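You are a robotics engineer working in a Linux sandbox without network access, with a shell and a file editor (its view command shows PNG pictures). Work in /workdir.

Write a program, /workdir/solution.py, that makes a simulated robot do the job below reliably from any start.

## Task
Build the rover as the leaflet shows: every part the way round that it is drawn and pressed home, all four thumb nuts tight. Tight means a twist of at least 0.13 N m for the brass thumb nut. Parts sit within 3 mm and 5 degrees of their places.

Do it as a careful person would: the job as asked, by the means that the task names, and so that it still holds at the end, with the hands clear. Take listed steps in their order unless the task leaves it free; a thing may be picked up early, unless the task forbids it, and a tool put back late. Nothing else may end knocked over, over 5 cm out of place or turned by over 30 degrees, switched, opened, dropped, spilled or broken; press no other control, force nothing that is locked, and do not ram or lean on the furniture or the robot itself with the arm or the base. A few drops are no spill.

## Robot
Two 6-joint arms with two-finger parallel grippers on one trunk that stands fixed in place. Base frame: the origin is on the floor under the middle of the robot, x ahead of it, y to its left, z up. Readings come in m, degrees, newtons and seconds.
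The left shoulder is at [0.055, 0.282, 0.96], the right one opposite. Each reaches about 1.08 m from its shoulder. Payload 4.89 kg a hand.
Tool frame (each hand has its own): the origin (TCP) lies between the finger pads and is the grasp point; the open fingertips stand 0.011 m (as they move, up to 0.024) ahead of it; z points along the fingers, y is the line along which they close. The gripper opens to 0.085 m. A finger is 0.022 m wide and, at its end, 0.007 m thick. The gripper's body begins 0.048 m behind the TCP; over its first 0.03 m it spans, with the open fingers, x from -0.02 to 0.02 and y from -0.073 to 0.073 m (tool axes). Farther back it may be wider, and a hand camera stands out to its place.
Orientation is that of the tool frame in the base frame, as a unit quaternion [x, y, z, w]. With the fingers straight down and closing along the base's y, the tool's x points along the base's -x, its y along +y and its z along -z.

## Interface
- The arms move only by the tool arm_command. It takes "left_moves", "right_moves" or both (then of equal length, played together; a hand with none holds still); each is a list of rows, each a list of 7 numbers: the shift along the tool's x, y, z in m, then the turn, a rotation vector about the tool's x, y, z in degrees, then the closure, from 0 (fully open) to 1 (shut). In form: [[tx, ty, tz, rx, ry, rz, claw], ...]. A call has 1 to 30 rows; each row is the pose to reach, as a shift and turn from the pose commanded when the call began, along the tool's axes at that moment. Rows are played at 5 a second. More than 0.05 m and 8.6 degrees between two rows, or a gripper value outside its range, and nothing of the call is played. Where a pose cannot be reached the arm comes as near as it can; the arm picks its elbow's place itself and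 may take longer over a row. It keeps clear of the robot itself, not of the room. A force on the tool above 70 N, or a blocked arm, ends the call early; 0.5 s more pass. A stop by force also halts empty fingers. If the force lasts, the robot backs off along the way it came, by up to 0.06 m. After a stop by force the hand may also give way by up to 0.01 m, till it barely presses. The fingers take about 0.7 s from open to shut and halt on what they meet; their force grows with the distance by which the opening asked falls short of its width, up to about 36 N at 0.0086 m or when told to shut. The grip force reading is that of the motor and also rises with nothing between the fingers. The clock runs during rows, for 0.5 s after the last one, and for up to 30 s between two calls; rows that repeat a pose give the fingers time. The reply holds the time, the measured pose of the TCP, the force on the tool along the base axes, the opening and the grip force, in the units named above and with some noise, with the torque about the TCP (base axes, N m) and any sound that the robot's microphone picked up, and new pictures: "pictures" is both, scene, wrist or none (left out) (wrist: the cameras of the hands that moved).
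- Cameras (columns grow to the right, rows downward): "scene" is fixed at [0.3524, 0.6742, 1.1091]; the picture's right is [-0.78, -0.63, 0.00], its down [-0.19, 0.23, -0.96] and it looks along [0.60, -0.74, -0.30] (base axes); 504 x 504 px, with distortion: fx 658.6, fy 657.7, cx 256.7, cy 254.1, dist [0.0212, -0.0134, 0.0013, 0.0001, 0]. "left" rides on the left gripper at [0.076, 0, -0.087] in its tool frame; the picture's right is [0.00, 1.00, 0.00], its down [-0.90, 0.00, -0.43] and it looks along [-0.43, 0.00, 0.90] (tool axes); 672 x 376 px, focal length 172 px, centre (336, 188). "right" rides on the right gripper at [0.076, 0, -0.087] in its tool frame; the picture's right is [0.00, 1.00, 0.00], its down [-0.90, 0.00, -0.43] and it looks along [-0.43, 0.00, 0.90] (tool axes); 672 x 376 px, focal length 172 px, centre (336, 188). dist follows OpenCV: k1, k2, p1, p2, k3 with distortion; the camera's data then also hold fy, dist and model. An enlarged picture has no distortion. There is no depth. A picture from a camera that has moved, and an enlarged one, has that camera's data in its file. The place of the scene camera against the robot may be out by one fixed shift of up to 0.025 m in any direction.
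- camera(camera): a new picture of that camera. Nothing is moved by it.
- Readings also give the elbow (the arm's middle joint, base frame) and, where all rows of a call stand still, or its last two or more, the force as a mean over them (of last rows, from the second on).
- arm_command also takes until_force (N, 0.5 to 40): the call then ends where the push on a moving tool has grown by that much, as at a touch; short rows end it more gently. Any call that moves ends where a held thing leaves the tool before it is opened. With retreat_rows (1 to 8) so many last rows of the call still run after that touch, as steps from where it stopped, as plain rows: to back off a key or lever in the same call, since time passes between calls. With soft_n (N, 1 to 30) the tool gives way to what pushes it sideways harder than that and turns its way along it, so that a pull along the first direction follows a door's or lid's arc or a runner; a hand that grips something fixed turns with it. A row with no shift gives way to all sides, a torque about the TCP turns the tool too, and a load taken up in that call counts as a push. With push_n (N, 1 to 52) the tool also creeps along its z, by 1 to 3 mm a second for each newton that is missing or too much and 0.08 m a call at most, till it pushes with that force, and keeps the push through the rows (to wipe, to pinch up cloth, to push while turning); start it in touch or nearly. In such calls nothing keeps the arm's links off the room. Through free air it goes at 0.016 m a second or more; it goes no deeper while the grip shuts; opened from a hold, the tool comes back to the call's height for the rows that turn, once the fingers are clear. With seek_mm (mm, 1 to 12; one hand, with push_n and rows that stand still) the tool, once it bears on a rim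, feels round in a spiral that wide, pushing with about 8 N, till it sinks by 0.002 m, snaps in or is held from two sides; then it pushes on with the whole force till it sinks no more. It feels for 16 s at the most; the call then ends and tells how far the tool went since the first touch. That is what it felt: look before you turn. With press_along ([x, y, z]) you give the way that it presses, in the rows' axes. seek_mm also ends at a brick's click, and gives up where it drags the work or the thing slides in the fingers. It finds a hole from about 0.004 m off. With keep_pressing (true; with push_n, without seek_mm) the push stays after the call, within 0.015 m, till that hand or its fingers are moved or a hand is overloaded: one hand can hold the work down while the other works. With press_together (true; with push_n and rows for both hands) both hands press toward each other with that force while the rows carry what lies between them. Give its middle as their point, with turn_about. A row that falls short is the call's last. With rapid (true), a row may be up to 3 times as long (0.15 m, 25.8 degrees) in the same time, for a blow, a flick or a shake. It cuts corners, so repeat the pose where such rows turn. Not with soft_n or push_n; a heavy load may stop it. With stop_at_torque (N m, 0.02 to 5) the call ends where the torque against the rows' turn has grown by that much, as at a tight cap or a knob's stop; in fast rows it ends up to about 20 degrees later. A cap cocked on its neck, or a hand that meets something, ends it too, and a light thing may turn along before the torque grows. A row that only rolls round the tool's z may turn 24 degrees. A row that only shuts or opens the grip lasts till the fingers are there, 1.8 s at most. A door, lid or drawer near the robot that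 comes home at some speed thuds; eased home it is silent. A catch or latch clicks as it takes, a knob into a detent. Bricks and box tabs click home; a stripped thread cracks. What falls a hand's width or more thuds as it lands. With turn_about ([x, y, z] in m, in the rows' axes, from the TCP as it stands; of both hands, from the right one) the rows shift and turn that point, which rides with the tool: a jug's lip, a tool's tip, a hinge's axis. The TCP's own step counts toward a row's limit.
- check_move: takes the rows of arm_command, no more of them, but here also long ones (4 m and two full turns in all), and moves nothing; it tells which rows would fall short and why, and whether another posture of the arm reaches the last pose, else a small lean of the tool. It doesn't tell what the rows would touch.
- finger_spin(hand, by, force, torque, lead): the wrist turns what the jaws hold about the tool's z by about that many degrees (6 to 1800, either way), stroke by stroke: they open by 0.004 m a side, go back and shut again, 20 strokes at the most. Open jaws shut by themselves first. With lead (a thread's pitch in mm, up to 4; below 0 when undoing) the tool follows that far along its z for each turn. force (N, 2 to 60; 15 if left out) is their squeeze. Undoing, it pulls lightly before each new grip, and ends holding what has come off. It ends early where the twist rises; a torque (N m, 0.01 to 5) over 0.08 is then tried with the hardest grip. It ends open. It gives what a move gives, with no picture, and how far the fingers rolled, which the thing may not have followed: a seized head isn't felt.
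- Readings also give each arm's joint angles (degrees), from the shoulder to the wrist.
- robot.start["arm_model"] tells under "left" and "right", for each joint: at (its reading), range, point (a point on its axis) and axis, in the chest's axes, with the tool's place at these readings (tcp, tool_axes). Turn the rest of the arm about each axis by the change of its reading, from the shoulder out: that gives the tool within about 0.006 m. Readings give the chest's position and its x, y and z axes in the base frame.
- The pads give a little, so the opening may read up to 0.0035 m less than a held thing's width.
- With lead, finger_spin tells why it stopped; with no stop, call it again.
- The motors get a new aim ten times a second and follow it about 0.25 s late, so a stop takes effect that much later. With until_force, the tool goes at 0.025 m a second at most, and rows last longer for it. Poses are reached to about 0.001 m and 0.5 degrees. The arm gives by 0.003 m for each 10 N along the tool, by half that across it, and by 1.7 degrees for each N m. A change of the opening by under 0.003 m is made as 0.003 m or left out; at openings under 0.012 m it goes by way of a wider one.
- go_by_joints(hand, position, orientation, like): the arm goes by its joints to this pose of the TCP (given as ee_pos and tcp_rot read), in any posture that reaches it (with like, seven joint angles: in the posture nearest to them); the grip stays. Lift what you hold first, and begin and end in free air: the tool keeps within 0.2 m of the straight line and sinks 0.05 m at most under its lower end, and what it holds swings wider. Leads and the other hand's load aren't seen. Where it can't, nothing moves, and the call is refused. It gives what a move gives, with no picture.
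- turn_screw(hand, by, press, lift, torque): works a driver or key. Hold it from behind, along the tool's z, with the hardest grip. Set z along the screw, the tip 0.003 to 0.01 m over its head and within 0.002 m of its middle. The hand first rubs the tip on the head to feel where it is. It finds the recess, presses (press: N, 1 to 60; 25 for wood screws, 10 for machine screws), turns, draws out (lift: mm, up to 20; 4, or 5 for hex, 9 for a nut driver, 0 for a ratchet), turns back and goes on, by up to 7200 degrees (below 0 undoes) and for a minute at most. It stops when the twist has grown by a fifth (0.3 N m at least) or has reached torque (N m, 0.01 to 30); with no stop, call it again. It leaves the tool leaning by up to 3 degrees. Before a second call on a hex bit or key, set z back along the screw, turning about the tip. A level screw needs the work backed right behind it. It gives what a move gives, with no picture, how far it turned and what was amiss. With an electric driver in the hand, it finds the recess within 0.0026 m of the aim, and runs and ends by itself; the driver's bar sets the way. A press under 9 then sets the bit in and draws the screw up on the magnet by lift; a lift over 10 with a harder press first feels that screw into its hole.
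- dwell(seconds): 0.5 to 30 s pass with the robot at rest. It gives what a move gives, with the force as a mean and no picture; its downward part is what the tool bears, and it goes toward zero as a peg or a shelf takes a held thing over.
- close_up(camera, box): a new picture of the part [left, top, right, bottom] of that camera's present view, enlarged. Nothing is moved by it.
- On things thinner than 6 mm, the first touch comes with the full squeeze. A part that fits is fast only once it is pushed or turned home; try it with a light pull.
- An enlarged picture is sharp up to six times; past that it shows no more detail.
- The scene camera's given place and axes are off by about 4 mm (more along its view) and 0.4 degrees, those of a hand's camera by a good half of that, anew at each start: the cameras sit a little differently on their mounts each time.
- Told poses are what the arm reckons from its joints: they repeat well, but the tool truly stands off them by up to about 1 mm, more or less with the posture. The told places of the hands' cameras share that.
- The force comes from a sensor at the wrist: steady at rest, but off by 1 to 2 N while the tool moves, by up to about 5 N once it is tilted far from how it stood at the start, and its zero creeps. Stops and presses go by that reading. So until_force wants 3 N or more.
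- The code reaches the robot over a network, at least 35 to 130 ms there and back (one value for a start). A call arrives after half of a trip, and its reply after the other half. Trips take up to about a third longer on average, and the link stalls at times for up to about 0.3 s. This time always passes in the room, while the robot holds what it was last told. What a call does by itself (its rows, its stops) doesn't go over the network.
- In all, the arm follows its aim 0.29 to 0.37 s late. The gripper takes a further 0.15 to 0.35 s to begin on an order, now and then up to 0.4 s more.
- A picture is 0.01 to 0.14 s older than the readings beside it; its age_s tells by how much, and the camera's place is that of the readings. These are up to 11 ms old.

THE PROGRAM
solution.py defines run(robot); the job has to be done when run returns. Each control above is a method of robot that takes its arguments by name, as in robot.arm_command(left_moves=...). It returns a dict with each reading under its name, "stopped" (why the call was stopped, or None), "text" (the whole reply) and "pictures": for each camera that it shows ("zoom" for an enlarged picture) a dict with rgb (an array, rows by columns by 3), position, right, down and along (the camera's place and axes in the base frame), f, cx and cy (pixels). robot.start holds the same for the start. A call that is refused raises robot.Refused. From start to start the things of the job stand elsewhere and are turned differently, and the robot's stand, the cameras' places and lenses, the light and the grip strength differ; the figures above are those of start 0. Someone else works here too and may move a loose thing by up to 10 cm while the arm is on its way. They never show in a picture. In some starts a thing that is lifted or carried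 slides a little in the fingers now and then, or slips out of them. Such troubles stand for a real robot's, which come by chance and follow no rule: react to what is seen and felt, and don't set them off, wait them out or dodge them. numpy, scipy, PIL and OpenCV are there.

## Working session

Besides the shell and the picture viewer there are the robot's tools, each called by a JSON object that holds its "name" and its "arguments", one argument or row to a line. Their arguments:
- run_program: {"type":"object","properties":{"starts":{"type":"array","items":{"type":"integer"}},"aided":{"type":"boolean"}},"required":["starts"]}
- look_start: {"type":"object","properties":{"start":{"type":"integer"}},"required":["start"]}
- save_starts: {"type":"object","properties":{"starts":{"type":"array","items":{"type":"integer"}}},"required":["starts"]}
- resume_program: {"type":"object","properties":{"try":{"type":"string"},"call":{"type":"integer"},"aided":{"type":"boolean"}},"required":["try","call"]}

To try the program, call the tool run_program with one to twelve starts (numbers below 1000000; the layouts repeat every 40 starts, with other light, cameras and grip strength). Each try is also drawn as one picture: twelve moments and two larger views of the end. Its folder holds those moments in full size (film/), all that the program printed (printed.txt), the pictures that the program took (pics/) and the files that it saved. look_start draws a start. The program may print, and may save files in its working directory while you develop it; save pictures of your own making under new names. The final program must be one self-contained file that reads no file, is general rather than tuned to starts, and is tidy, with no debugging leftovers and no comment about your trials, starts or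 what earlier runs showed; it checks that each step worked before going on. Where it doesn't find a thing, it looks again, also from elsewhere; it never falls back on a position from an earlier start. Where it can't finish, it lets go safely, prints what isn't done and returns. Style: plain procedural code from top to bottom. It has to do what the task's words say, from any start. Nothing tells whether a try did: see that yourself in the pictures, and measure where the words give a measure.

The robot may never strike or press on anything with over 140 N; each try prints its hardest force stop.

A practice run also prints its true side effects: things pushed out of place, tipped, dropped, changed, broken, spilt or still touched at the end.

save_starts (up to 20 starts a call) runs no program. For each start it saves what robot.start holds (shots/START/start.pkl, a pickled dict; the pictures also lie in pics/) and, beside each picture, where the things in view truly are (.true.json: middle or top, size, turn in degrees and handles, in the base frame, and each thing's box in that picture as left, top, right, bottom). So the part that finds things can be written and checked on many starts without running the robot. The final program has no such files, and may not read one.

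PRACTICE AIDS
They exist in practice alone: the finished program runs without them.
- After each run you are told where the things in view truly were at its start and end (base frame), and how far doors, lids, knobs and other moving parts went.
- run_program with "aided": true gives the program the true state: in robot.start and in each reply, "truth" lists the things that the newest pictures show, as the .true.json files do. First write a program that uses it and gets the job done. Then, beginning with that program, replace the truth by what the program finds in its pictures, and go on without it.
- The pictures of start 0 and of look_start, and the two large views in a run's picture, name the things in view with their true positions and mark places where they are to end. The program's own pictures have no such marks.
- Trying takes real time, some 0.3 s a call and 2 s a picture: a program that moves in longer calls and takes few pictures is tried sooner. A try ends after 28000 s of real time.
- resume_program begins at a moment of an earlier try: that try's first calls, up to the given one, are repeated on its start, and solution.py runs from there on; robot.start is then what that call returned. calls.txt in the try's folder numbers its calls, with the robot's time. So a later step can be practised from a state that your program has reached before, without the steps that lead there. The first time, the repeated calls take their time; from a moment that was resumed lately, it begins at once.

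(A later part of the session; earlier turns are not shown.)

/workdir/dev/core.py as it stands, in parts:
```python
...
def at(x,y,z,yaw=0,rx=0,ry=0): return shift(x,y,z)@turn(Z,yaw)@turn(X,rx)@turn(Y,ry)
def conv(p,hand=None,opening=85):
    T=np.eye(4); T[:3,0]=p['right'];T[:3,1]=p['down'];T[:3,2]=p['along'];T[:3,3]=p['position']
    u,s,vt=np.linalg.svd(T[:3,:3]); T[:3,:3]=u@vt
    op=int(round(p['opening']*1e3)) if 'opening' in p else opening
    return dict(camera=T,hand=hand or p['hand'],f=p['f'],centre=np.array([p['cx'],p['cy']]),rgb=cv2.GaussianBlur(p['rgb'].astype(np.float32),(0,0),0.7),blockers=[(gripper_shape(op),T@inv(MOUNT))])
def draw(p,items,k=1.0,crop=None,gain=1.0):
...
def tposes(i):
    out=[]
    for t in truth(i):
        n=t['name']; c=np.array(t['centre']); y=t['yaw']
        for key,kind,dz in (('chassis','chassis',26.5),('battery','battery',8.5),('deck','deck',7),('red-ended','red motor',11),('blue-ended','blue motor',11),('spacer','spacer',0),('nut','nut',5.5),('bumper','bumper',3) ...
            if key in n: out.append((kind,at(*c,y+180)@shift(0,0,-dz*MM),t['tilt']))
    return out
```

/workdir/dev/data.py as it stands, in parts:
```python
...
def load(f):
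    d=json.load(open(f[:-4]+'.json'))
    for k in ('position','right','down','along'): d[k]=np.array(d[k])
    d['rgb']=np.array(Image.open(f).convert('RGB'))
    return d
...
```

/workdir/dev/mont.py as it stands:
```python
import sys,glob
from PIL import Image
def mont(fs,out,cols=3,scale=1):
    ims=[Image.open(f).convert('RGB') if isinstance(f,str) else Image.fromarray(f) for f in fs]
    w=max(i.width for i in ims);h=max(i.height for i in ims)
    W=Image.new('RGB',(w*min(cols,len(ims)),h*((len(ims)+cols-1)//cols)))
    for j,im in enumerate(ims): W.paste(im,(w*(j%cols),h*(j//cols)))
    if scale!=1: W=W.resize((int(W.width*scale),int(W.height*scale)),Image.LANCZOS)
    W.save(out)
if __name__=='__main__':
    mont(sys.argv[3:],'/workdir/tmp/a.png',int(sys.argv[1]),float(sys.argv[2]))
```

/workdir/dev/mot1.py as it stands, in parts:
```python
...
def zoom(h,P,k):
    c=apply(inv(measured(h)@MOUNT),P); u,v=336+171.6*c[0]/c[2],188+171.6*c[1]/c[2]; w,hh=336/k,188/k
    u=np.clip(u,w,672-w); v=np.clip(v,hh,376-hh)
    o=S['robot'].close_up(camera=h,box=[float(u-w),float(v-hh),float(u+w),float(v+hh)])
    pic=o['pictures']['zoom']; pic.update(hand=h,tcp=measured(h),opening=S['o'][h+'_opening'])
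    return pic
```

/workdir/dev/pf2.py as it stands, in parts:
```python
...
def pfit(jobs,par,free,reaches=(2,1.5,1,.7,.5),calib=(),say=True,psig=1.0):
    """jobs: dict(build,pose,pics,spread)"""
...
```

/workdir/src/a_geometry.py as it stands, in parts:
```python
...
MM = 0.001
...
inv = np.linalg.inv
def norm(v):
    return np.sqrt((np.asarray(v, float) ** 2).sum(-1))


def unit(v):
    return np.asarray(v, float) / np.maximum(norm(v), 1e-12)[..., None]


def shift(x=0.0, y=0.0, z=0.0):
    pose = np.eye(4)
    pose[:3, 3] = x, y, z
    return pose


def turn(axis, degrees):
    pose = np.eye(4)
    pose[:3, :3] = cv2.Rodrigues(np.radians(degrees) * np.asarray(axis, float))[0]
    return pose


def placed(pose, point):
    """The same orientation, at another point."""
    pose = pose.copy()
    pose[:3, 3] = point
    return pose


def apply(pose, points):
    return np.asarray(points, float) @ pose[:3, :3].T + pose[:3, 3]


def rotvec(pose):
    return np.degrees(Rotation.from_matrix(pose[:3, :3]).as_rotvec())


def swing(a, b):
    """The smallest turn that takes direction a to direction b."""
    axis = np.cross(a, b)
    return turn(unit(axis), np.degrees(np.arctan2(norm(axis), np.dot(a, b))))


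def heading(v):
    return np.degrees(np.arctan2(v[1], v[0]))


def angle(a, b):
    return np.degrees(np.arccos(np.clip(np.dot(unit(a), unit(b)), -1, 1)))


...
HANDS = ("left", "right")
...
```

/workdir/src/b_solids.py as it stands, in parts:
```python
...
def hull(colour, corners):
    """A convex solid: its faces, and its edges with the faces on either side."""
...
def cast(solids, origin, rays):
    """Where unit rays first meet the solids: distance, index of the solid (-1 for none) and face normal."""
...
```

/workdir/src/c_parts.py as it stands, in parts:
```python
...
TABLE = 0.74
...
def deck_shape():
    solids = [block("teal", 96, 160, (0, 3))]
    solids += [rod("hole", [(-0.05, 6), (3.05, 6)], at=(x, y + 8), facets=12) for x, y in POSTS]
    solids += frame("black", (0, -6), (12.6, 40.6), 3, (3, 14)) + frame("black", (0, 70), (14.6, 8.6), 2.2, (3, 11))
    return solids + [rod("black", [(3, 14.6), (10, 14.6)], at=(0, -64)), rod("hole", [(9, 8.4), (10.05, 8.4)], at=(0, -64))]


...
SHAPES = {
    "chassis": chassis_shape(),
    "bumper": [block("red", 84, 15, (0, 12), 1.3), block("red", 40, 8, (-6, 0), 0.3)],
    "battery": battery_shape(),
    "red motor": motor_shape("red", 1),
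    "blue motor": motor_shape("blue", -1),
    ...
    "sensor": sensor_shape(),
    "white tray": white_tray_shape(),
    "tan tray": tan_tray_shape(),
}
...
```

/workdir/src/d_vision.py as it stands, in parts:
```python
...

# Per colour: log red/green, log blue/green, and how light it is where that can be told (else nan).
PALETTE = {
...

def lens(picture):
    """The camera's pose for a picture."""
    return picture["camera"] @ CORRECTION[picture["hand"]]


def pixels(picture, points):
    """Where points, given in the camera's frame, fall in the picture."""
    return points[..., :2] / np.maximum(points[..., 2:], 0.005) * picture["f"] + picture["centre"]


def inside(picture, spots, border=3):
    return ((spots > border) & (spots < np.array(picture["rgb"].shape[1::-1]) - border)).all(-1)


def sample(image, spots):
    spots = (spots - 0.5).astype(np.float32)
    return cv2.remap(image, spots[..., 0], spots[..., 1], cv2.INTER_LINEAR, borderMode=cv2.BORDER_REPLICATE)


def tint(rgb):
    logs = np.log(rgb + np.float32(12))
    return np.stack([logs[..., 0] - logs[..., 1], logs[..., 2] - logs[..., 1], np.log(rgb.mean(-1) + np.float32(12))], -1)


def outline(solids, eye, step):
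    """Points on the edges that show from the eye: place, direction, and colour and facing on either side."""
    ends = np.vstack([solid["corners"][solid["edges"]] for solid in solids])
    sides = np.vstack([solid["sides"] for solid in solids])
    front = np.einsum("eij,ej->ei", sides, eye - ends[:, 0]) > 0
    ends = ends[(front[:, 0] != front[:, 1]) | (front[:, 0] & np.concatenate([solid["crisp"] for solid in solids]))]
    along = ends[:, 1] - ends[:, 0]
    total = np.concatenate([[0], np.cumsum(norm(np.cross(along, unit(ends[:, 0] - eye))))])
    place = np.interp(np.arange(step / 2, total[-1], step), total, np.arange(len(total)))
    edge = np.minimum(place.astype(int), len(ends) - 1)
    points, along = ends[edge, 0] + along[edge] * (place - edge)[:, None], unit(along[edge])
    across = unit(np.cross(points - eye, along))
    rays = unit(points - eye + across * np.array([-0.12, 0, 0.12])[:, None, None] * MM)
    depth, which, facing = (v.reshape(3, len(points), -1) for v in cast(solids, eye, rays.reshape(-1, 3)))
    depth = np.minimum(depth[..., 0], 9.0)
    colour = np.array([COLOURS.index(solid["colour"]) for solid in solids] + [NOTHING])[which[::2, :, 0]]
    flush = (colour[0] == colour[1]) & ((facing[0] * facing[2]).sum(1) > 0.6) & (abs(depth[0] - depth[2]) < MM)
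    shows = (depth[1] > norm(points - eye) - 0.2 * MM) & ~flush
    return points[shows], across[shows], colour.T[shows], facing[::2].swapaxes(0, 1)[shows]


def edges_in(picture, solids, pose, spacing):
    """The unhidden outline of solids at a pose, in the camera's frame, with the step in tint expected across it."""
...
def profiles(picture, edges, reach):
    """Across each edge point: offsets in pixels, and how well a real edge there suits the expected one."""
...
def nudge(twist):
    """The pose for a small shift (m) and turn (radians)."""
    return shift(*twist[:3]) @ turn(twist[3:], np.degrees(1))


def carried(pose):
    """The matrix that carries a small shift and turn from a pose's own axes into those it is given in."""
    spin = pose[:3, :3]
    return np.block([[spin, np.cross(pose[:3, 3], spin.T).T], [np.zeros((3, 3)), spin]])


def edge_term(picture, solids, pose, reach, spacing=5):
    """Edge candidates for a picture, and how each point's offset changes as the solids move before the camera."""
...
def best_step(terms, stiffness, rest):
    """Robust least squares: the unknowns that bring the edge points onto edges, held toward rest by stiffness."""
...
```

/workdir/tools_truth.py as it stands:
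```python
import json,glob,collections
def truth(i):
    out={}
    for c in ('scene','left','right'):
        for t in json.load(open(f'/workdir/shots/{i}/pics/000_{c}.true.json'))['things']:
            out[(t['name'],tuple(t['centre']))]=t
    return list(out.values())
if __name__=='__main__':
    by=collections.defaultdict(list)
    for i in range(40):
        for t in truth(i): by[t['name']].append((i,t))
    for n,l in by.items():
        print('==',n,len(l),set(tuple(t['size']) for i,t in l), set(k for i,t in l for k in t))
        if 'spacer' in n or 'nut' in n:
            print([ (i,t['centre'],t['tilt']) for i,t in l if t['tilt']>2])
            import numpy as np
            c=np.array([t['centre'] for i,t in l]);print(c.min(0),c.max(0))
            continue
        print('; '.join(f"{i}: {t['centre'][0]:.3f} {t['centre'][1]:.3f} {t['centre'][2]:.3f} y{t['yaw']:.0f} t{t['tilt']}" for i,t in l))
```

```bash
cd /workdir; python - <<'E'
s=open('src/d_vision.py').read()
old=s[s.index('# Per colour'):s.index('def lens')]
new='''# Per colour: log red/green, log blue/green, log lightness, and how much that lightness varies.
PALETTE = {
    "red": (0.8, 0.0, 4.7, 9),
    "orange": (0.47, -0.55, 4.9, 9),
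    "yellow": (0.16, -0.92, 5.0, 9),
    "brass": (0.14, -0.66, 5.0, 9),
    "blue": (-0.35, 0.55, 4.6, 9),
    "teal": (-0.62, 0.07, 5.0, 9),
    "tan": (0.15, -0.16, 5.1, 0.6),
    "white": (0.0, -0.01, 5.35, 0.45),
    "steel": (0.02, -0.03, 4.9, 9),
    "black": (-0.02, 0.04, 4.0, 0.5),
    "": (0.0, 0.0, 4.9, 9),
}
COLOURS = list(PALETTE)
TINTS = np.array(list(PALETTE.values()))[:, :3]
BLACK, NOTHING = COLOURS.index("black"), COLOURS.index("")
TABLE_TINT = np.array([-0.13, 0.11])


'''
s=s.replace(old,new)
s=s.replace('''def outline(''','''def likeness(tints, colour):
    """How well tints suit a colour, from 0 to 1."""
    red, blue, light, spread = PALETTE[colour]
    strength = np.hypot(red, blue)
    off = (tints[..., :2] - [red, blue]) @ turn(Z, heading([red, blue]))[:2, :2]
    if strength > 0.4:
        off[..., 1] *= strength / np.maximum(strength + off[..., 0], strength)
        off[..., 0] = np.minimum(off[..., 0], 0)
    darker = tints[..., 2] - light
    darker = np.maximum(darker, 0) if colour == "black" else np.minimum(darker, 0)
    widths = 0.06 + strength * np.array([0.25, 0.07])
    return np.exp(-0.5 * (((off / widths) ** 2).sum(-1) + (darker / spread) ** 2))


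def outline(''')
open('src/d_vision.py','w').write(s)
s=open('src/c_parts.py').read()
s=s.replace('rod("hole", [(-0.05, 6)','rod("", [(-0.05, 6)').replace('rod("hole", [(9, 8.4)','rod("", [(9, 8.4)').replace('"grey"','"steel"')
open('src/c_parts.py','w').write(s)
E
cat >> dev/core.py <<'E'
def stations(i):
    f=f'/workdir/tmp/st{i}.pkl'
    run=[r for r in sorted(glob.glob(f'/workdir/runs/*_start{i}')) if 6<=int(r.split('/')[-1][:3])<=9][0]
    ps=[load(f) for f in sorted(glob.glob(run+'/pics/*zoom.png'))]
    out=[conv(ps[0],'right'),conv(ps[1],'left')]
    for k in range(6):
        ts=sorted(ps[2+4*k:6+4*k],key=lambda t:(-round(t['cy']),-round(t['cx'])))
        a,b,c,d=[t['rgb'].astype(np.float32) for t in ts]
        def join(a,b,ax):
            g=np.sqrt(np.median((a.take(-1,ax)+1)/(b.take(0,ax)+1))); return np.concatenate([a/g,b*g],ax)
        out.append(conv({**ts[0],'rgb':join(join(a,b,1),join(c,d,1),0)},('right','left')[k%2]))
    for p in out[:2]:
        g=balance(p)
        for q in out:
            if q['hand']==p['hand']: q['rgb']*=g
    return out
E
cat > src/e_finding.py <<'E'


# ---------------------------------------------------------------- finding things

# Per kind: its key colour, the middle and radius (mm) of the patch of that colour, and which of its axes may point up.
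LEANT = [unit([0.65, 0, 1]), unit([-0.65, 0, 1])]
LOOKS = {
    "tan tray": ("tan", (0, 0, 5), 110, [Z]),
    "white tray": ("white", (0, 0, 5), 110, [Z]),
    "chassis": ("black", (0, 0, 17), 60, [Z]),
    "deck": ("teal", (0, 0, 3), 55, [Z]),
    "wheel": ("black", (0, 0, 0), 16, [Y, -Z, unit([0, 0.6, 1])]),
    "red motor": ("yellow", (0, 12, 14), 12, [Z, X, -X, -Z]),
    "blue motor": ("yellow", (0, 12, 14), 12, [Z, X, -X, -Z]),
    "battery": ("orange", (0, 6, 10), 14, [Z, X, -X]),
    "board": ("red", (0, 0, 1), 22, [Z, -Z] + LEANT),
    "bumper": ("red", (0, 0, 5), 14, [Z, Y, -Z]),
    "sensor": ("blue", (0, -5, 14), 12, [-Y, Y, Z]),
    "lamp": ("orange", (0, 0, 12), 8, [Y, Z]),
    "nut": ("brass", (0, 0, 7), 9, [Z, -Z]),
    "spacer": ("white", (0, 0, 0), 7, [Z, Y]),
}
ROUND = ("wheel", "spacer", "nut", "lamp")


@functools.cache
def corners_of(kind):
    points = np.vstack([solid["corners"] for solid in SHAPES[kind]])
    return points[ConvexHull(points).vertices]


def size_of(kind):
    return norm(corners_of(kind) - np.array(LOOKS[kind][1]) * MM).max()


def level_grid(middle, half, cell):
    """Points of a level grid, indexed [x, y]."""
    counts = np.round(np.broadcast_to(half, 2) / cell)
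    x, y = np.meshgrid(*(np.arange(-n, n + 1) * cell for n in counts), indexing="ij")
    return middle + np.stack([x, y, 0 * x], -1)


def tints_at(picture, points):
    """The picture's tints where it shows these points, and whether it does."""
    spots = pixels(picture, apply(inv(lens(picture)), points))
    return tint(sample(picture["rgb"], spots)), inside(picture, spots)


def balance(picture):
    """Gains for red, green and blue that give the table top its own tint."""
    tints, shown = tints_at(picture, level_grid([0.8, 0, TABLE], (0.2, 0.6), 0.005))
    tints = tints[shown & (tints[..., 2] > 4.5)][:, :2]
    bluish = tints[:, 1] - tints[:, 0]
    usual = np.median(tints[bluish > np.median(bluish)], 0)
    for _ in range(5):
        usual = np.median(tints[norm(tints - usual) < 0.05], 0)
    return np.exp(1.1 * np.insert(TABLE_TINT - usual, 1, 0)).astype(np.float32)


def patches(picture, colour, radius, area):
    """Points where the picture shows a patch of a colour of about that radius, within an area (middle, half size)."""
    cell = max(radius / 8, MM)
    grid = level_grid(area[0], area[1], cell)
    tints, shown = tints_at(picture, grid)
    like = (likeness(tints, colour) * shown).astype(np.float32)
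    blur = [cv2.GaussianBlur(like, (0, 0), k * radius / cell) for k in (0.6, 1.8)]
    stands_out = blur[0] - blur[1]
    peak = (stands_out == ndimage.maximum_filter(stands_out, int(2 * radius / cell) + 1)) & (stands_out > 0.12)
    return grid[peak]


def match(kind, picture, point):
    """The resting poses near a point whose colours suit the picture best, each with its score."""
    solids, (_, key, _, ups) = SHAPES[kind], LOOKS[kind]
    eye, cell, slack = lens(picture)[:3, 3], max(size_of(kind) / 13, 0.9 * MM), 5
    grid = level_grid(point, 17 * cell, cell)
    tints, shown = tints_at(picture, level_grid(point, (17 + slack) * cell, cell / 2))
    names = sorted({solid["colour"] for solid in solids} - {"", "steel"})
    like = np.stack([np.where(shown, likeness(tints, name), 0.3) for name in names], -1).astype(np.float32)
    like = np.atleast_3d(cv2.GaussianBlur(like, (3, 3), 1))[::2, ::2]
    labels = np.array([solid["colour"] for solid in solids] + ["-"])
    found = []
    for up in ups:
        rest = swing(up, Z)
        height = TABLE + (0.014 if kind == "deck" else 0.003) - apply(rest, corners_of(kind))[:, 2].min()
        height = TABLE if kind == "chassis" else height
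        scored = []
        for yaw in [0] if kind in ROUND and abs(up[2]) == 1 else range(0, 360, 10):
            pose = turn(Z, yaw) @ rest
            lever = apply(pose, np.array(key) * MM)
            pose = placed(pose, eye + (point - eye) * (height + lever[2] - eye[2]) / (point[2] - eye[2]) - lever)
            rays = unit(grid - eye).reshape(-1, 3) @ pose[:3, :3]
            seen = labels[cast(solids, apply(inv(pose), eye), rays)[1]].reshape(grid.shape[:2])
            masks = np.stack([seen == name for name in names], -1)
            areas = masks.sum((0, 1))
            rim = np.atleast_3d(cv2.dilate(masks.astype(np.uint8), np.ones((5, 5)))) * ~masks
            weights = (masks / (areas + 1e-9) - 0.7 * rim / (rim.sum((0, 1)) + 1e-9)) * np.sqrt(areas) / np.sqrt(areas).sum()
            scores = cv2.matchTemplate(like, weights.astype(np.float32), cv2.TM_CCORR)
            offset = (np.array(np.unravel_index(scores.argmax(), scores.shape)) - slack) * cell
            scored.append((scores.max(), shift(*offset) @ pose))
        found.append(max(scored, key=lambda entry: entry[0]))
    return found
E
cat > dev/f1.py <<'E'
from core import *
i=int(sys.argv[1]); P=stations(i); tp=tposes(i); wl=[T for k,T,t in tp if k=='wheel']; xw=np.mean([T[0,3] for T in wl]); yc=np.mean([T[1,3] for T in wl])
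area=(np.array([xw+.08,yc,.76]),np.array([.21,.46]))
for kind in LOOKS:
    t0=time.time(); out=[]; n=0
    for j,p in enumerate(P[:2] if 'tray' in kind else P[2:]):
        for s in patches(p,LOOKS[kind][0],LOOKS[kind][2]*MM,area):
            n+=1; out+=[(sc,j,T) for sc,T in match(kind,p,s)]
    out.sort(key=lambda e:-e[0])
    print(kind,n,'%.1fs'%(time.time()-t0),'truth',[np.round(T[:2,3]*1e3).tolist() for k,T,t in tp if k==kind])
    for sc,j,T in out[:9 if kind in('nut','spacer') else 4]: print('   %.2f'%sc,j,ps(T))
E
cd dev; python f1.py 8
```

```text
tan tray 2 0.2s truth []
   0.58 0 [ 727.4 -320.8  743. ] [90.  0.  0.]
   0.37 1 [ 741.6 -317.2  743. ] [-80.   0.   0.]
white tray 3 0.3s truth []
   0.52 1 [727.  191.8 743. ] [-90.   0.   0.]
   0.40 0 [727.4 188.6 743. ] [-90.   0.   0.]
   0.29 0 [1021.4  -81.7  743. ] [80.  0.  0.]
chassis 9 0.7s truth [[772.0, -88.0]]
   0.59 1 [767.5 -93.6 740. ] [90.  0.  0.]
   0.58 4 [775.1 -84.2 740. ] [90.  0.  0.]
   0.39 5 [509.6 244.3 740. ] [170.   0.   0.]
   0.39 3 [501.9 101.5 740. ] [-0.  0.  0.]
deck 4 0.2s truth [[798.0, 90.0]]
   0.55 3 [799.1  88.  754. ] [30.  0.  0.]
   0.37 1 [798.2  89.6 754. ] [30.  0.  0.]
   0.26 5 [763.9 105.4 754. ] [-60.   0.   0.]
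   0.22 4 [820.7  57.1 754. ] [120.   0.   0.]
wheel 45 7.2s truth [[657.0, 168.0], [657.0, -308.0]]
   0.70 3 [655.4 174.5 771.1] [180.  90.   0.]
   0.62 2 [ 661.5 -314.2  771.1] [ 0. 90.  0.]
   0.57 5 [655.7 167.6 771.1] [-170.   90.    0.]
   0.53 0 [ 660.5 -315.3  771.1] [ 0. 90.  0.]
red motor 18 4.3s truth [[657.0, 112.0]]
   0.73 3 [655.  107.8 743. ] [90.  0.  0.]
   0.73 3 [655.  107.8 743. ] [90.  0.  0.]
   0.69 1 [656.3 110.8 743. ] [90.  0.  0.]
   0.69 1 [656.3 110.8 743. ] [90.  0.  0.]
blue motor 18 3.6s truth [[613.0, -89.0]]
   0.74 1 [612.8 -93.  743. ] [-150.    0.    0.]
   0.74 1 [612.8 -93.  743. ] [-150.    0.    0.]
   0.69 4 [617.3 -91.1 743. ] [-150.    0.    0.]
   0.69 4 [617.3 -91.1 743. ] [-150.    0.    0.]
battery 5 0.7s truth [[657.0, 245.0]]
   0.62 5 [656.4 239.5 743. ] [90.  0.  0.]
   0.59 5 [657.4 232.8 756. ] [90.  0. 90.]
   0.58 5 [657.4 250.4 756. ] [ 90.   0. -90.]
   0.58 3 [657.7 242.9 743. ] [90.  0.  0.]
board 11 2.9s truth []
   0.53 2 [ 708.8 -421.3  753. ] [-110.    0.    0.]
   0.53 2 [ 708.8 -421.3  753. ] [-110.    0.    0.]
   0.53 0 [ 708.7 -421.2  753. ] [-110.    0.    0.]
   0.53 0 [ 708.7 -421.2  753. ] [-110.    0.    0.]
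bumper 15 2.1s truth [[754.0, -189.0]]
   0.74 4 [ 757.1 -186.1  750.5] [-10.  90.   0.]
   0.71 2 [ 758.9 -188.8  750.5] [-10.  90.   0.]
   0.70 2 [ 754.6 -191.8  749. ] [170.   0.   0.]
   0.70 2 [ 754.6 -191.8  749. ] [170.   0.   0.]
sensor 8 1.9s truth []
   0.49 2 [ 844.9 -321.9  751.2] [-50. -90.   0.]
   0.45 0 [ 844.9 -323.5  751.2] [-50. -90.   0.]
   0.40 2 [ 819.2 -139.3  750. ] [170.   0.   0.]
   0.36 2 [ 837.5 -109.8  749.5] [-40.  90.   0.]
lamp 8 1.2s truth []
   0.45 5 [673.  244.9 752. ] [-90.  90.   0.]
   0.43 3 [673.8 241.  752. ] [-80.  90.   0.]
   0.42 3 [641.4 246.5 749.2] [-0.  0.  0.]
   0.39 3 [636.2 260.1 752. ] [10. 90.  0.]
nut 31 0.6s truth [[824.0, -244.0], [857.0, -200.0], [890.0, -254.0], [862.0, -407.0]]
   0.61 4 [ 825.2 -242.4  743. ] [-0.  0.  0.]
   0.61 4 [ 825.2 -242.4  743. ] [-0.  0.  0.]
   0.58 4 [ 856.5 -199.2  743. ] [-0.  0.  0.]
   0.58 4 [ 856.5 -199.2  743. ] [-0.  0.  0.]
   0.57 0 [ 863.5 -405.5  743. ] [-0.  0.  0.]
   0.57 0 [ 863.5 -405.5  743. ] [-0.  0.  0.]
   0.56 2 [ 887.9 -253.6  743. ] [-0.  0.  0.]
   0.56 2 [ 887.9 -253.6  743. ] [-0.  0.  0.]
   0.55 2 [ 856.2 -201.1  743. ] [-0.  0.  0.]
spacer 118 8.0s truth [[814.0, 310.0], [682.0, 280.0], [625.0, 72.0], [730.0, 265.0]]
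   0.56 1 [863.7  88.1 749.5] [30. 90.  0.]
   0.54 1 [730.   83.6 749.5] [90. 90.  0.]
   0.54 1 [928.1 -42.1 749.5] [160.  90.   0.]
   0.53 1 [917.5  84.9 749.5] [ 0. 90.  0.]
   0.52 1 [723.7 152.  749.5] [90. 90.  0.]
   0.52 3 [915.4 111.  749.5] [ 0. 90.  0.]
   0.51 5 [863.  281.8 749.5] [ 0. 90.  0.]
   0.51 1 [844.4 125.7 749.5] [30. 90.  0.]
   0.50 5 [704.3 120.3 749.5] [90. 90.  0.]
```

```bash
cd /workdir/dev; cat > v2.py <<'E'
from core import *
ims=[]
for i in (18,25,26,32):
    P=stations(i)
    for k,T,t in tposes(i):
        if k=='spacer' and t>45:
            print(i,ps(T)); n=0
            for p in P[2:]:
                s=pixels(p,apply(inv(lens(p)),T[:3,3]))
                if inside(p,s,50) and n<2: u,v=s.astype(int); ims.append(cv2.resize(np.clip(p['rgb'][v-50:v+50,u-50:u+50],0,255).astype(np.uint8),None,fx=2,fy=2)); n+=1
for i in (20,25,27):
    P=stations(i)
    for k,T,t in tposes(i):
        if k=='nut' and t>45:
            print(i,ps(T)); n=0
            for p in P[2:]:
                s=pixels(p,apply(inv(lens(p)),T[:3,3]))
                if inside(p,s,50) and n<2: u,v=s.astype(int); ims.append(cv2.resize(np.clip(p['rgb'][v-33:v+33,u-33:u+33],0,255).astype(np.uint8),(200,200))); n+=1
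mont(ims,'../tmp/a.png',7,1)
E
python v2.py
```

```text
18 [856. 473. 746.] [169.   0.   0.]
25 [721. 202. 746.] [-102.    0.    0.]
26 [999. 257. 746.] [89.  0.  0.]
32 [1005.  266.  746.] [-90.   0.   0.]
20 [ 879.  -254.   744.5] [150.   0.   0.]
25 [1069.  -169.   739.5] [-155.    0.    0.]
27 [ 633.  -392.   739.5] [37.  0.  0.]
```

View /workdir/tmp/a.png

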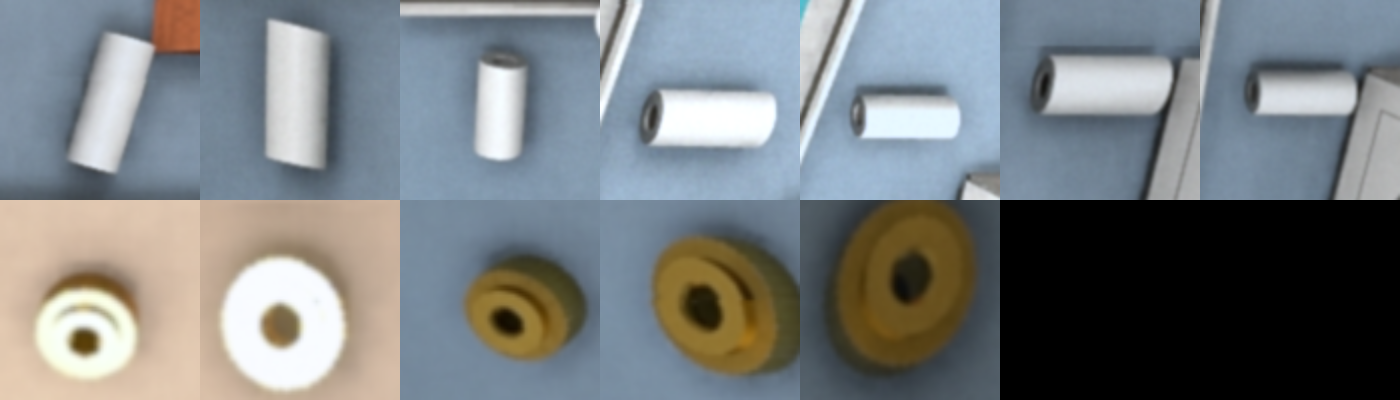

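```bash
cd /workdir; python - <<'E'
s=open('src/e_finding.py').read()
old=s[s.index('# Per kind'):s.index('def level_grid')]
new='''# What to look for: kind, key colour, middle and radius (mm) of the patch of that colour, the axes that may point up.
LOOKS = [
    ("tan tray", "tan", (0, 0, 5), 110, [Z]),
    ("white tray", "white", (0, 0, 5), 110, [Z]),
    ("chassis", "black", (0, 0, 17), 60, [Z]),
    ("deck", "teal", (0, 0, 3), 55, [Z]),
    ("wheel", "black", (0, 0, 0), 16, [Y, -Z, unit([0, 0.6, 1])]),
    ("red motor", "yellow", (0, 12, 14), 12, [Z, X, -X, -Z]),
    ("blue motor", "yellow", (0, 12, 14), 12, [Z, X, -X, -Z]),
    ("battery", "orange", (0, 6, 10), 14, [Z, X, -X]),
    ("board", "red", (0, 0, 1), 22, [Z, -Z, unit([0.65, 0, 1]), unit([-0.65, 0, 1])]),
    ("bumper", "red", (0, 0, 5), 14, [Z, Y, -Z, unit([0, 1, 0.8])]),
    ("sensor", "blue", (0, -5, 14), 12, [-Y, Y, Z]),
    ("lamp", "orange", (0, 0, 12), 8, [Y, Z]),
    ("nut", "brass", (0, 0, 7), 9, [Z, -Z]),
    ("spacer", "black", (0, 0, 14), 3, [Z]),
    ("spacer", "white", (0, 0, 0), 8, [Y]),
]
ROUND = ("wheel", "spacer", "nut", "lamp")
COUNT = {kind: {"wheel": 2, "spacer": 4, "nut": 4}.get(kind, 1) for kind in SHAPES}
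LEVEL = ("tan tray", "white tray", "chassis")
FREE, FLAT = (20, 20, 20, 30, 30, 30), (20, 20, 0.001, 0.001, 0.001, 30)


@functools.cache
def corners_of(kind):
    points = np.vstack([solid["corners"] for solid in SHAPES[kind]])
    return points[ConvexHull(points).vertices]


def middle_of(kind):
    return (corners_of(kind).min(0) + corners_of(kind).max(0)) / 2


def size_of(kind):
    return norm(corners_of(kind) - middle_of(kind)).max()


def foot(kind, pose):
    return apply(pose, corners_of(kind))[:, 2].min()


'''
s=s.replace(old,new)
s=s.replace('''def match(kind, picture, point):''','''def match(look, picture, point):''').replace('''    solids, (_, key, _, ups) = SHAPES[kind], LOOKS[kind]
''','''    kind, _, key, _, ups = look
    solids = SHAPES[kind]
''').replace('''        height = TABLE + (0.014 if kind == "deck" else 0.003) - apply(rest, corners_of(kind))[:, 2].min()
        height = TABLE if kind == "chassis" else height
''','''        height = TABLE if kind in LEVEL else TABLE + (0.014 if kind == "deck" else 0.003) - foot(kind, rest)
''')
s+='''

def agreement(solids, pose, pictures):
    """How well the pictures bear out the solids at a pose: the share of their outline with a fitting edge and colours."""
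    total, count = 0.0, 8.0
    for picture in pictures:
        edges = edges_in(picture, solids, pose, 4)
        if len(edges["spots"]) < 5:
            continue
        slack = max(1.0, 0.5 * MM * picture["f"] / np.median(edges["points"][:, 2]))
        offsets, worth = profiles(picture, edges, int(2 * slack))
        good = (worth * np.exp(-0.5 * (offsets / slack) ** 2)).max(1)
        for side in (0, 1):
            tints = tint(sample(picture["rgb"], (edges["spots"] + (2 * side - 1) * (slack + 2) * edges["normals"])[None]))[0]
            for index in set(edges["colour"][:, side]) - {NOTHING, COLOURS.index("steel")}:
                here = edges["colour"][:, side] == index
                good[here] *= 0.3 + 0.7 * np.sqrt(likeness(tints[here], COLOURS[index]))
        weight = np.where((edges["colour"][:, 0] == edges["colour"][:, 1]), 0.3, 1.0)
        total, count = total + good @ weight, count + weight.sum()
    return total / count


def showing(pictures, point):
    return [p for p in pictures if inside(p, pixels(p, apply(inv(lens(p)), point)), 10)]


def settle_on(kind, pose, pictures):
    """A guessed pose, fitted to the pictures, and their agreement with it."""
    pictures = showing(pictures, pose[:3, 3])
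    wide = min(size_of(kind) / MM / 7, 12)
    pose = fit(SHAPES[kind], pose, pictures, (wide + 1.5,), (20, 20, 0.001 if kind in LEVEL else 3, 0.001, 0.001, 30))
    pose = fit(SHAPES[kind], pose, pictures, (wide + 1, wide / 2 + 1, 1.5, 1), FLAT if kind in LEVEL else FREE)
    return pose, agreement(SHAPES[kind], pose, pictures)


def candidates(kind, pictures, area):
    """Fitted poses at which the pictures may show a kind of thing, the best first."""
    guesses = []
    for look in LOOKS:
        for picture in pictures if look[0] == kind else []:
            for point in patches(picture, look[1], look[3] * MM, area):
                guesses += [guess for guess in match(look, picture, point) if guess[0] > 0.2]
    tried, found = [], []
    for _, pose in sorted(guesses, key=lambda guess: -guess[0]):
        if len(tried) < 12 * COUNT[kind] and not any(norm((pose - old)[:3, 3]) < 0.3 * size_of(kind) and angle(pose[2, :3], old[2, :3]) < 10 for old in tried):
            tried.append(pose)
            found.append(settle_on(kind, pose, pictures))
    return sorted(found, key=lambda entry: -entry[1])


def calibrate(things, pictures, reaches):
    """Fits level things and the cameras' places on their mounts together."""
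    units = np.repeat([MM, np.radians(1)], 3)
    spread = np.concatenate([np.array(FLAT) * units] * len(things) + [np.repeat([2, 0.25], 3) * units] * 2)
    for reach in reaches:
        terms = []
        for index, thing in enumerate(things):
            axes = shift(*thing["pose"][:3, 3])
            for picture in pictures:
                term = edge_term(picture, SHAPES[thing["kind"]], thing["pose"], reach * MM, 8)
                if term:
                    slopes = np.zeros((len(term["slopes"]), len(things) + 2, 6))
                    slopes[:, index] = term["slopes"] @ carried(inv(lens(picture)) @ axes)
                    slopes[:, len(things) + HANDS.index(picture["hand"])] = -term["slopes"]
                    terms.append({**term, "slopes": slopes.reshape(len(slopes), -1)})
        off = [np.r_[CORRECTION[hand][:3, 3], np.radians(rotvec(CORRECTION[hand]))] for hand in HANDS]
        steps = best_step(terms, np.diag(1 / spread**2), -np.r_[np.zeros(6 * len(things)), *off]).reshape(-1, 6)
        for thing, step in zip(things, steps):
            axes = shift(*thing["pose"][:3, 3])
            thing["pose"] = axes @ nudge(step) @ inv(axes) @ thing["pose"]
        for hand, step in zip(HANDS, steps[-2:]):
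            CORRECTION[hand] = CORRECTION[hand] @ nudge(step)
'''
open('src/e_finding.py','w').write(s)
E
cat > dev/f1.py <<'E'
from core import *
def process(i,say=True):
    for h in HANDS: CORRECTION[h]=np.eye(4)
    P=stations(i); tp=tposes(i)
    area=(np.array([.78,0,.75]),np.array([.3,.5])); lv=[]; R={}
    for kind in LEVEL:
        c=candidates(kind,P[:2],area); R[kind]=c
        if say: print(kind,[(round(q,2),ps(T)) for T,q in c[:2]])
        lv.append(dict(kind=kind,pose=c[0][0]))
    calibrate(lv,P[2:],(8,5,3,2,1.5,1))
    if say:
        for h in HANDS: print('  cam',h,np.round(CORRECTION[h][:3,3]*1e3,2),np.round(rotvec(CORRECTION[h]),2))
        for t in lv: print(t['kind'],ps(t['pose']),agreement(SHAPES[t['kind']],t['pose'],P[2:]))
    mid=(lv[0]['pose']+lv[1]['pose'])[:3,3]/2
    area=(mid+[0,0,.015],np.array([.22,.48]))
    for kind in SHAPES:
        if kind in LEVEL: continue
        t0=time.time(); c=R[kind]=candidates(kind,P[2:],area)
        if say:
            print(kind,len(c),'%.1fs'%(time.time()-t0),'truth',[np.round(T[:2,3]*1e3).tolist() for k,T,t in tp if k==kind])
            for T,q in c[:2+2*COUNT[kind]]: print('   %.2f'%q,ps(T),'foot %.1f'%(foot(kind,T)*1e3))
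    return dict(level=lv,cands=R,corr=dict(CORRECTION))
if __name__=='__main__': process(int(sys.argv[1]))
E
cd dev; time python f1.py 8
```

```text
tan tray [(np.float64(0.32), '[ 735.  -328.7  740. ] [-90.35  -0.     0.  ]')]
white tray [(np.float64(0.27), '[738.5 191.7 740. ] [-89.87  -0.    -0.  ]'), (np.float64(0.12), '[1016.3   -5.7  740. ] [-29.2   0.    0. ]')]
chassis [(np.float64(0.36), '[773.1 -87.8 740. ] [89.93  0.   -0.  ]')]
  cam left [ 0.73 -1.73 -0.25] [ 0.36  0.   -0.35]
  cam right [ 0.78  1.1  -6.24] [0.13 0.19 0.16]
tan tray [ 734.8 -330.9  740. ] [-89.98   0.     0.  ] 0.4284814184245235
white tray [734.8 192.3 740. ] [-89.82   0.    -0.  ] 0.2645272760646289
chassis [771.9 -88.5 740. ] [90.2  0.  -0. ] 0.5604939165638965
bumper 12 2.6s truth [[754.0, -189.0]]
   0.63 [ 754.3 -187.9  750.2] [ 54.51  89.23 -68.78] foot 742.2
   0.62 [ 754.2 -187.9  750.3] [ 69.63  89.28 -83.93] foot 742.2
   0.42 [ 753.2 -193.1  744.7] [165.66   7.33   0.93] foot 737.9
   0.25 [ 703.9 -428.8  750.6] [-73.38  88.5   53.37] foot 742.3
battery 3 0.8s truth [[657.0, 245.0]]
   0.56 [657.5 245.3 747.2] [89.86 -1.15  0.2 ] foot 746.7
   0.42 [657.8 251.  753.8] [ 89.74  -1.13 -98.44] foot 738.2
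   0.40 [657.6 233.8 751.1] [89.03 -1.63 85.08] foot 737.6
red motor 12 6.3s truth [[657.0, 112.0]]
   0.59 [657.4 112.5 746.8] [89.84 -0.59 -1.08] foot 746.3
   0.51 [612.8 -90.  740.1] [-146.73   -0.54   -1.78] foot 739.6
   0.42 [656.2 102.2 751.9] [89.21 -0.77 77.87] foot 742.4
   0.39 [622.  -84.1 748.3] [-146.29    0.36   77.78] foot 739.0
blue motor 12 6.2s truth [[613.0, -89.0]]
   0.70 [612.9 -90.1 740. ] [-146.55   -0.05   -1.59] foot 739.8
   0.52 [622.3 -83.9 748.8] [-147.48   -1.12   77.26] foot 739.2
   0.52 [603.6 -96.3 754. ] [-145.98   -1.47 -102.85] foot 739.1
   0.24 [627.2 112.6 746.6] [-90.22   0.29   0.94] foot 746.3
wheel 24 6.5s truth [[657.0, 168.0], [657.0, -308.0]]
   0.66 [657.  176.2 773.8] [-86.67  84.48 -93.18] foot 745.9
   0.47 [ 656.9 -316.7  772.7] [-91.5   85.68  91.46] foot 744.7
   0.27 [696.1 -58.  765.1] [-72.69  78.78 162.7 ] foot 736.1
   0.14 [700.1 -73.1 774.1] [-115.4    84.23 -154.62] foot 745.4
   0.14 [ 838.1 -116.1  765.6] [111.22  86.18 -11.38] foot 737.1
   0.14 [529.9 184.4 767.2] [ 171.72   88.2  -171.1 ] foot 738.9
spacer 48 8.9s truth [[814.0, 310.0], [682.0, 280.0], [625.0, 72.0], [730.0, 265.0]]
   0.41 [812.7 310.1 758.7] [-3.8  -0.12 -0.19] foot 744.6
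   0.25 [606.3 285.6 747.3] [-19.17  85.36  20.66] foot 739.7
   0.24 [863.4 285.5 747.7] [-39.05  84.76  37.67] foot 740.2
   0.23 [917.4  91.  749.4] [-161.24   82.75  168.17] foot 741.2
   0.23 [853.3 100.5 760.2] [-104.15   85.25  132.74] foot 753.0
   0.23 [ 607.5 -314.3  750.4] [ 60.63  81.89 -55.94] foot 742.9
   0.21 [914.1 114.6 753.6] [ 61.42  84.58 -60.13] foot 746.4
   0.20 [756.9 293.5 751.7] [ 7.25 83.59 82.44] foot 745.0
   0.20 [917.1  54.2 754.3] [-25.09  89.38  27.87] foot 747.7
   0.20 [610.   98.6 749.5] [ 36.8   84.25 -33.86] foot 741.9
deck 3 0.9s truth [[798.0, 90.0]]
   0.50 [797.8  90.9 752.6] [29.54  5.89 -2.83] foot 742.0
   0.09 [827.5  70.  748. ] [117.98  -0.83  -5.81] foot 742.0
   0.07 [766.  108.5 760.8] [-61.05   6.42  -0.11] foot 751.7
nut 23 1.4s truth [[824.0, -244.0], [857.0, -200.0], [890.0, -254.0], [862.0, -407.0]]
   0.53 [ 861.7 -407.9  746.8] [-10.01   0.05  -3.56] foot 746.4
   0.51 [ 855.7 -201.7  742.9] [3.22 0.19 1.14] foot 742.8
   0.48 [ 888.3 -254.9  742.2] [9.81 1.84 0.2 ] foot 742.0
   0.47 [ 822.7 -245.1  748. ] [6.64 0.24 2.07] foot 747.8
   0.22 [630.1 112.2 747. ] [-4.69 -1.62 -4.07] foot 746.6
   0.21 [ 627.1 -111.2  738.8] [-4.19 -0.9   1.47] foot 738.6
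   0.19 [960.7 -92.1 744. ] [ 3.28  4.   -7.17] foot 743.2
   0.19 [611.8 -89.7 748.6] [3.07 4.77 5.36] foot 747.8
   0.18 [ 876.7 -534.9  740. ] [-1.55 -0.55 -2.88] foot 739.7
   0.17 [ 623.8 -115.9  741. ] [  8.48 -12.74  -8.68] foot 739.4
board 12 2.4s truth []
   0.35 [ 705.2 -422.6  756.4] [-109.93   -0.16    2.91] foot 746.1
   0.24 [ 704.9 -423.3  756.4] [-110.84   -1.57   19.28] foot 744.4
   0.20 [ 704.8 -423.8  756.8] [-108.2    -4.9   -25.86] foot 743.5
   0.16 [ 716.3 -427.4  756.4] [70.68  4.38 29.36] foot 743.2
lamp 8 1.1s truth []
   0.48 [ 561.7 -382.9  749.9] [-46.35  80.41 120.2 ] foot 740.3
   0.22 [674.3 246.8 752. ] [  31.54   83.13 -123.98] foot 742.6
   0.19 [640.2 261.8 755. ] [ 39.42  79.2  -40.49] foot 746.3
   0.15 [ 576.5 -388.5  749.1] [-1.05  0.74  8.07] foot 742.5
sensor 12 1.8s truth []
   0.44 [ 843.8 -323.4  754.3] [ 178.6   -87.75 -126.33] foot 745.0
   0.22 [ 851.  -317.6  754.7] [-52.61  -3.54   6.35] foot 746.9
   0.19 [ 844.1 -323.3  755.8] [148.15  73.65 -21.02] foot 748.6
   0.16 [ 806.3 -141.2  749.1] [ 31.35 -78.26 123.75] foot 735.7
real	0m42.128s
user	0m41.806s
sys	0m0.252s
```

```bash
cd /workdir/dev; cat > f2.py <<'E'
from core import *
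i=8; P=stations(i); tp=tposes(i); ims=[]
area=(np.array([.735,-.07,.755]),np.array([.22,.48]))
look=LOOKS[-2]
for k,T,t in tp:
    if k!='spacer': continue
    for p in showing(P[2:],T[:3,3]):
        top=apply(T,[0,0,.014]); s=pixels(p,apply(inv(lens(p)),top)); u,v=s.astype(int)
        S=patches(p,'black',3*MM,area); d=norm(pixels(p,apply(inv(lens(p)),S))-s); m=match(look,p,S[d.argmin()])
        T2,q=settle_on('spacer',T,[p]); 
        print(ps(T),'seed px %.1f'%d.min(),'n',len(S),'match %.2f'%m[0][0],'q %.2f'%q,tint(p['rgb'][v-4:v+5,u-4:u+5])[...,2].min().round(2))
        ims.append(draw(p,[(SHAPES['spacer'],T2)],4,15))
mont(ims,'../tmp/a.png',6,.8)
E
python f2.py
```

```text
[814. 310. 754.] [-167.    0.    0.] seed px 9.1 n 60 match 0.49 q 0.43 3.93
[682. 280. 759.] [-46.   0.   0.] seed px 10.8 n 88 match 0.30 q 0.38 4.31
[682. 280. 759.] [-46.   0.   0.] seed px 8.1 n 60 match 0.33 q 0.44 3.75
[625.  72. 754.] [-53.   0.   0.] seed px 6.1 n 151 match 0.43 q 0.40 3.89
[625.  72. 754.] [-53.   0.   0.] seed px 5.7 n 88 match 0.44 q 0.37 3.9
[730. 265. 759.] [62.  0.  0.] seed px 10.0 n 88 match 0.32 q 0.41 4.25
[730. 265. 759.] [62.  0.  0.] seed px 8.0 n 60 match 0.33 q 0.37 3.58
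```

View /workdir/tmp/a.png

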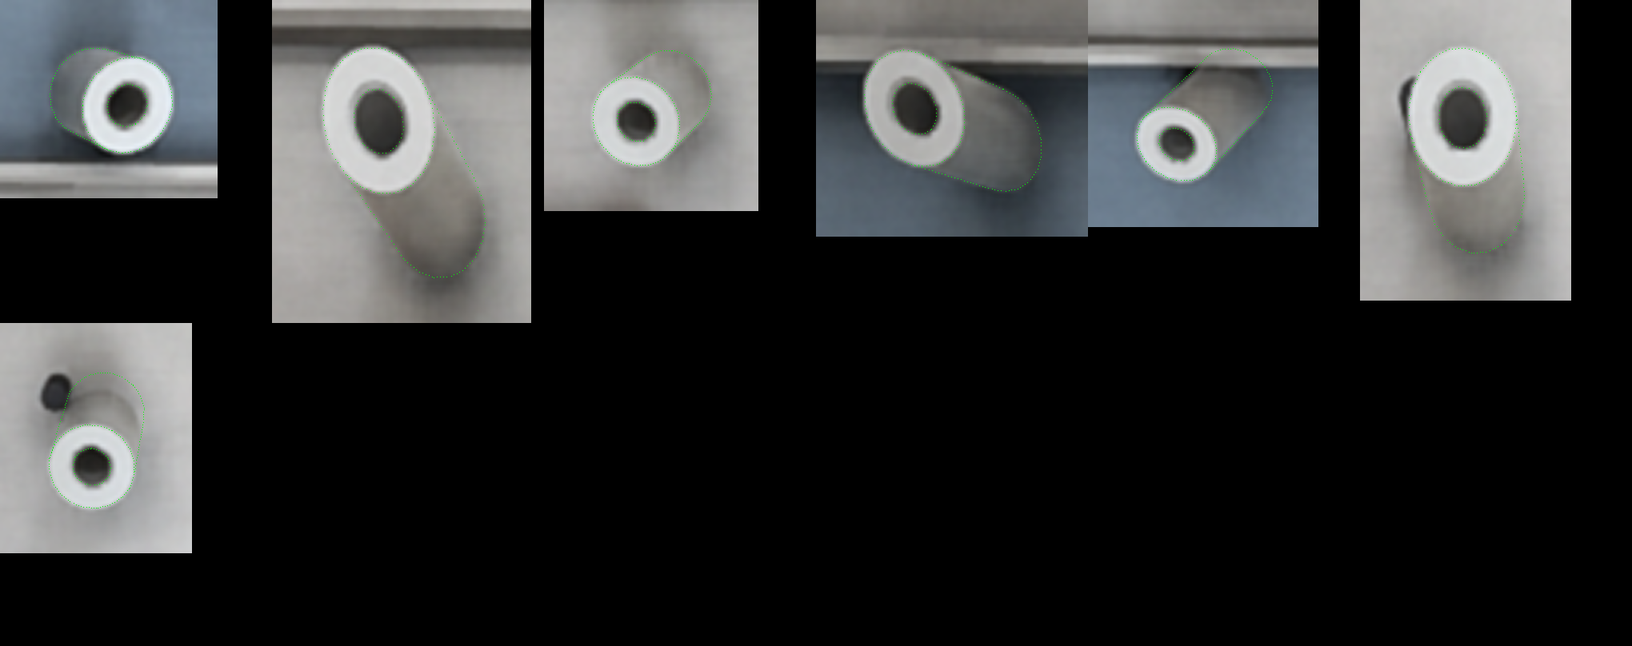

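```bash
cd /workdir/dev; cat > v3.py <<'E'
from core import *
ims=[]
for i in (8,32):
    d=load(f'/workdir/shots/{i}/pics/000_scene.png'); ims.append(d['rgb']); print(d['position'],d['f'])
    d=load(f'/workdir/shots/{i}/pics/000_left.png'); ims.append(cv2.resize(d['rgb'][124:376,210:462],(504,504)))
mont(ims,'../tmp/a.png',4,.8)
E
python v3.py; python -c "
import json;d=json.load(open('/workdir/shots/8/pics/000_scene.true.json'));print(d.keys(),[t['name'] for t in d['things']])"; cat /workdir/runs/013_start34/printed.txt | tail -3; ls /workdir/runs/013_start34/film
```

```text
[0.45 0.63 1.41] 582.2
[0.61 0.71 1.52] 529.2
dict_keys(['time_s', 'things']) ['rover chassis', 'orange nine volt battery', 'white spacer', 'white spacer', 'white spacer', 'white spacer', 'teal deck', 'red-ended gear motor', 'rover wheel', 'blue-ended gear motor', 'rover wheel', 'red bumper', 'brass thumb nut', 'brass thumb nut', 'brass thumb nut', 'brass thumb nut']
pull t=103.9 rel [-0.1 -0.1  0.2] [-0.5 -0.2 -0. ] F [-2.0, 0.4, 21.7] T [0.29, 0.59, -0.05] o 0.0188 33.8  left joints allow a turn about the tool's z of: [180.0, -160.0]
push t=106.2 rel [ 0.2 -0.6 -0.2] [-0.5 -0.2 -0. ] F [-5.0, 1.6, 29.7] T [0.29, 0.58, -0.05] o 0.0188 33.4  left joints allow a turn about the tool's z of: [180.0, -160.0]
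open t=108.2 rel [ 0.2 -0.5 -0.2] [-0.4 -0.2 -0. ] F [1.2, -1.3, 0.1] T [0.19, 0.18, -0.02] o 0.0252 0.2  left joints allow a turn about the tool's z of: [180.0, -160.0]
00_0s.png
01_16s.png
02_22s.png
03_37s.png
04_48s.png
05_54s.png
06_68s.png
07_77s.png
08_88s.png
09_98s.png
10_104s.png
11_110s.png
```

View /workdir/tmp/a.png

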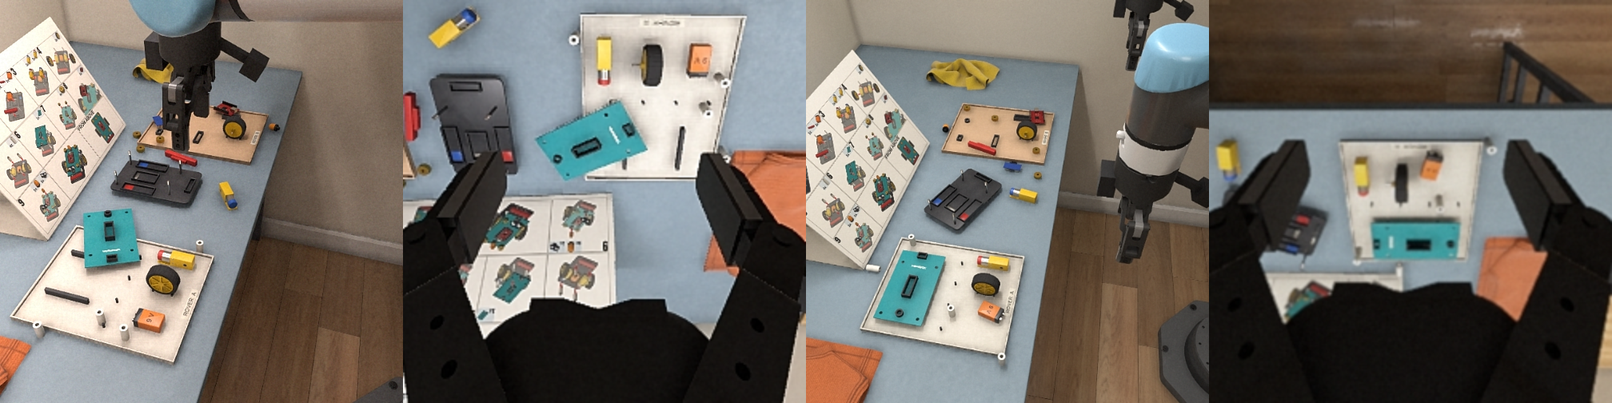

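```bash
cd /workdir/dev; cat > t5.py <<'E'
from pf2 import *
def tri(obs):
    A=np.zeros((3,3));b=np.zeros(3)
    for p,uv in obs:
        C=lens(p); d=unit(C[:3,:3]@np.r_[(np.array(uv)-p['centre'])/p['f'],1]); M=np.eye(3)-np.outer(d,d); A+=M;b+=M@C[:3,3]
    return np.linalg.solve(A,b)
def onz(p,uv,z=.74):
    C=lens(p); d=C[:3,:3]@np.r_[(np.array(uv)-p['centre'])/p['f'],1]; return C[:3,3]+d*(z-C[2,3])/d[2]
P=stations(8); sc=conv(load('/workdir/shots/8/pics/000_scene.png'),'left'); sc['blockers']=[]
a=onz(P[0],(351/1.2,320/1.2)); b=onz(P[0],(590/1.2,307/1.2)); print(a,b,norm(a-b))
yaw=heading(b-a)-90; mid=(a+b)/2
def lf(p):
    c,s=np.cos(np.radians(p['lean'])),np.sin(np.radians(p['lean'])); L=p['L']
    return [hull('white',[[x,k*p['W']/2,z] for x,z in ((0,0),(L*s,L*c),(L*s+2,L*c-2),(3,0)) for k in(-1,1)])]
best=[]
for lean in range(20,50,3):
  for L in range(220,330,10):
    best.append((agreement(lf(dict(lean=lean,L=L,W=norm(a-b)*1e3)),at(*mid,yaw),[sc,P[0],P[1]]),lean,L))
best.sort(reverse=True); print(best[:4])
par=dict(lean=best[0][1],L=best[0][2],W=norm(a-b)*1e3); j=dict(build=lf,pose=at(*mid,yaw),pics=[sc]+P,spread=FLAT)
pfit([j],par,list(par),(12,8,5,3,2),psig=20)
mont([draw(sc,[(lf(par),j['pose'])],1),draw(P[0],[(lf(par),j['pose'])],1)],'../tmp/a.png',2,1)
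E
python t5.py
```

```text
[ 0.94 -0.29  0.74] [0.91 0.13 0.74] 0.4210226467634704
[(np.float64(0.27145316109340395), 32, 290), (np.float64(0.2672803388955474), 29, 290), (np.float64(0.2636750136110629), 29, 280), (np.float64(0.2635117559282545), 32, 280)]
lean=28.37 L=293.04 W=415.66
   [924.9 -81.6 740. ] [ 3.12 -0.   -0.  ]
```

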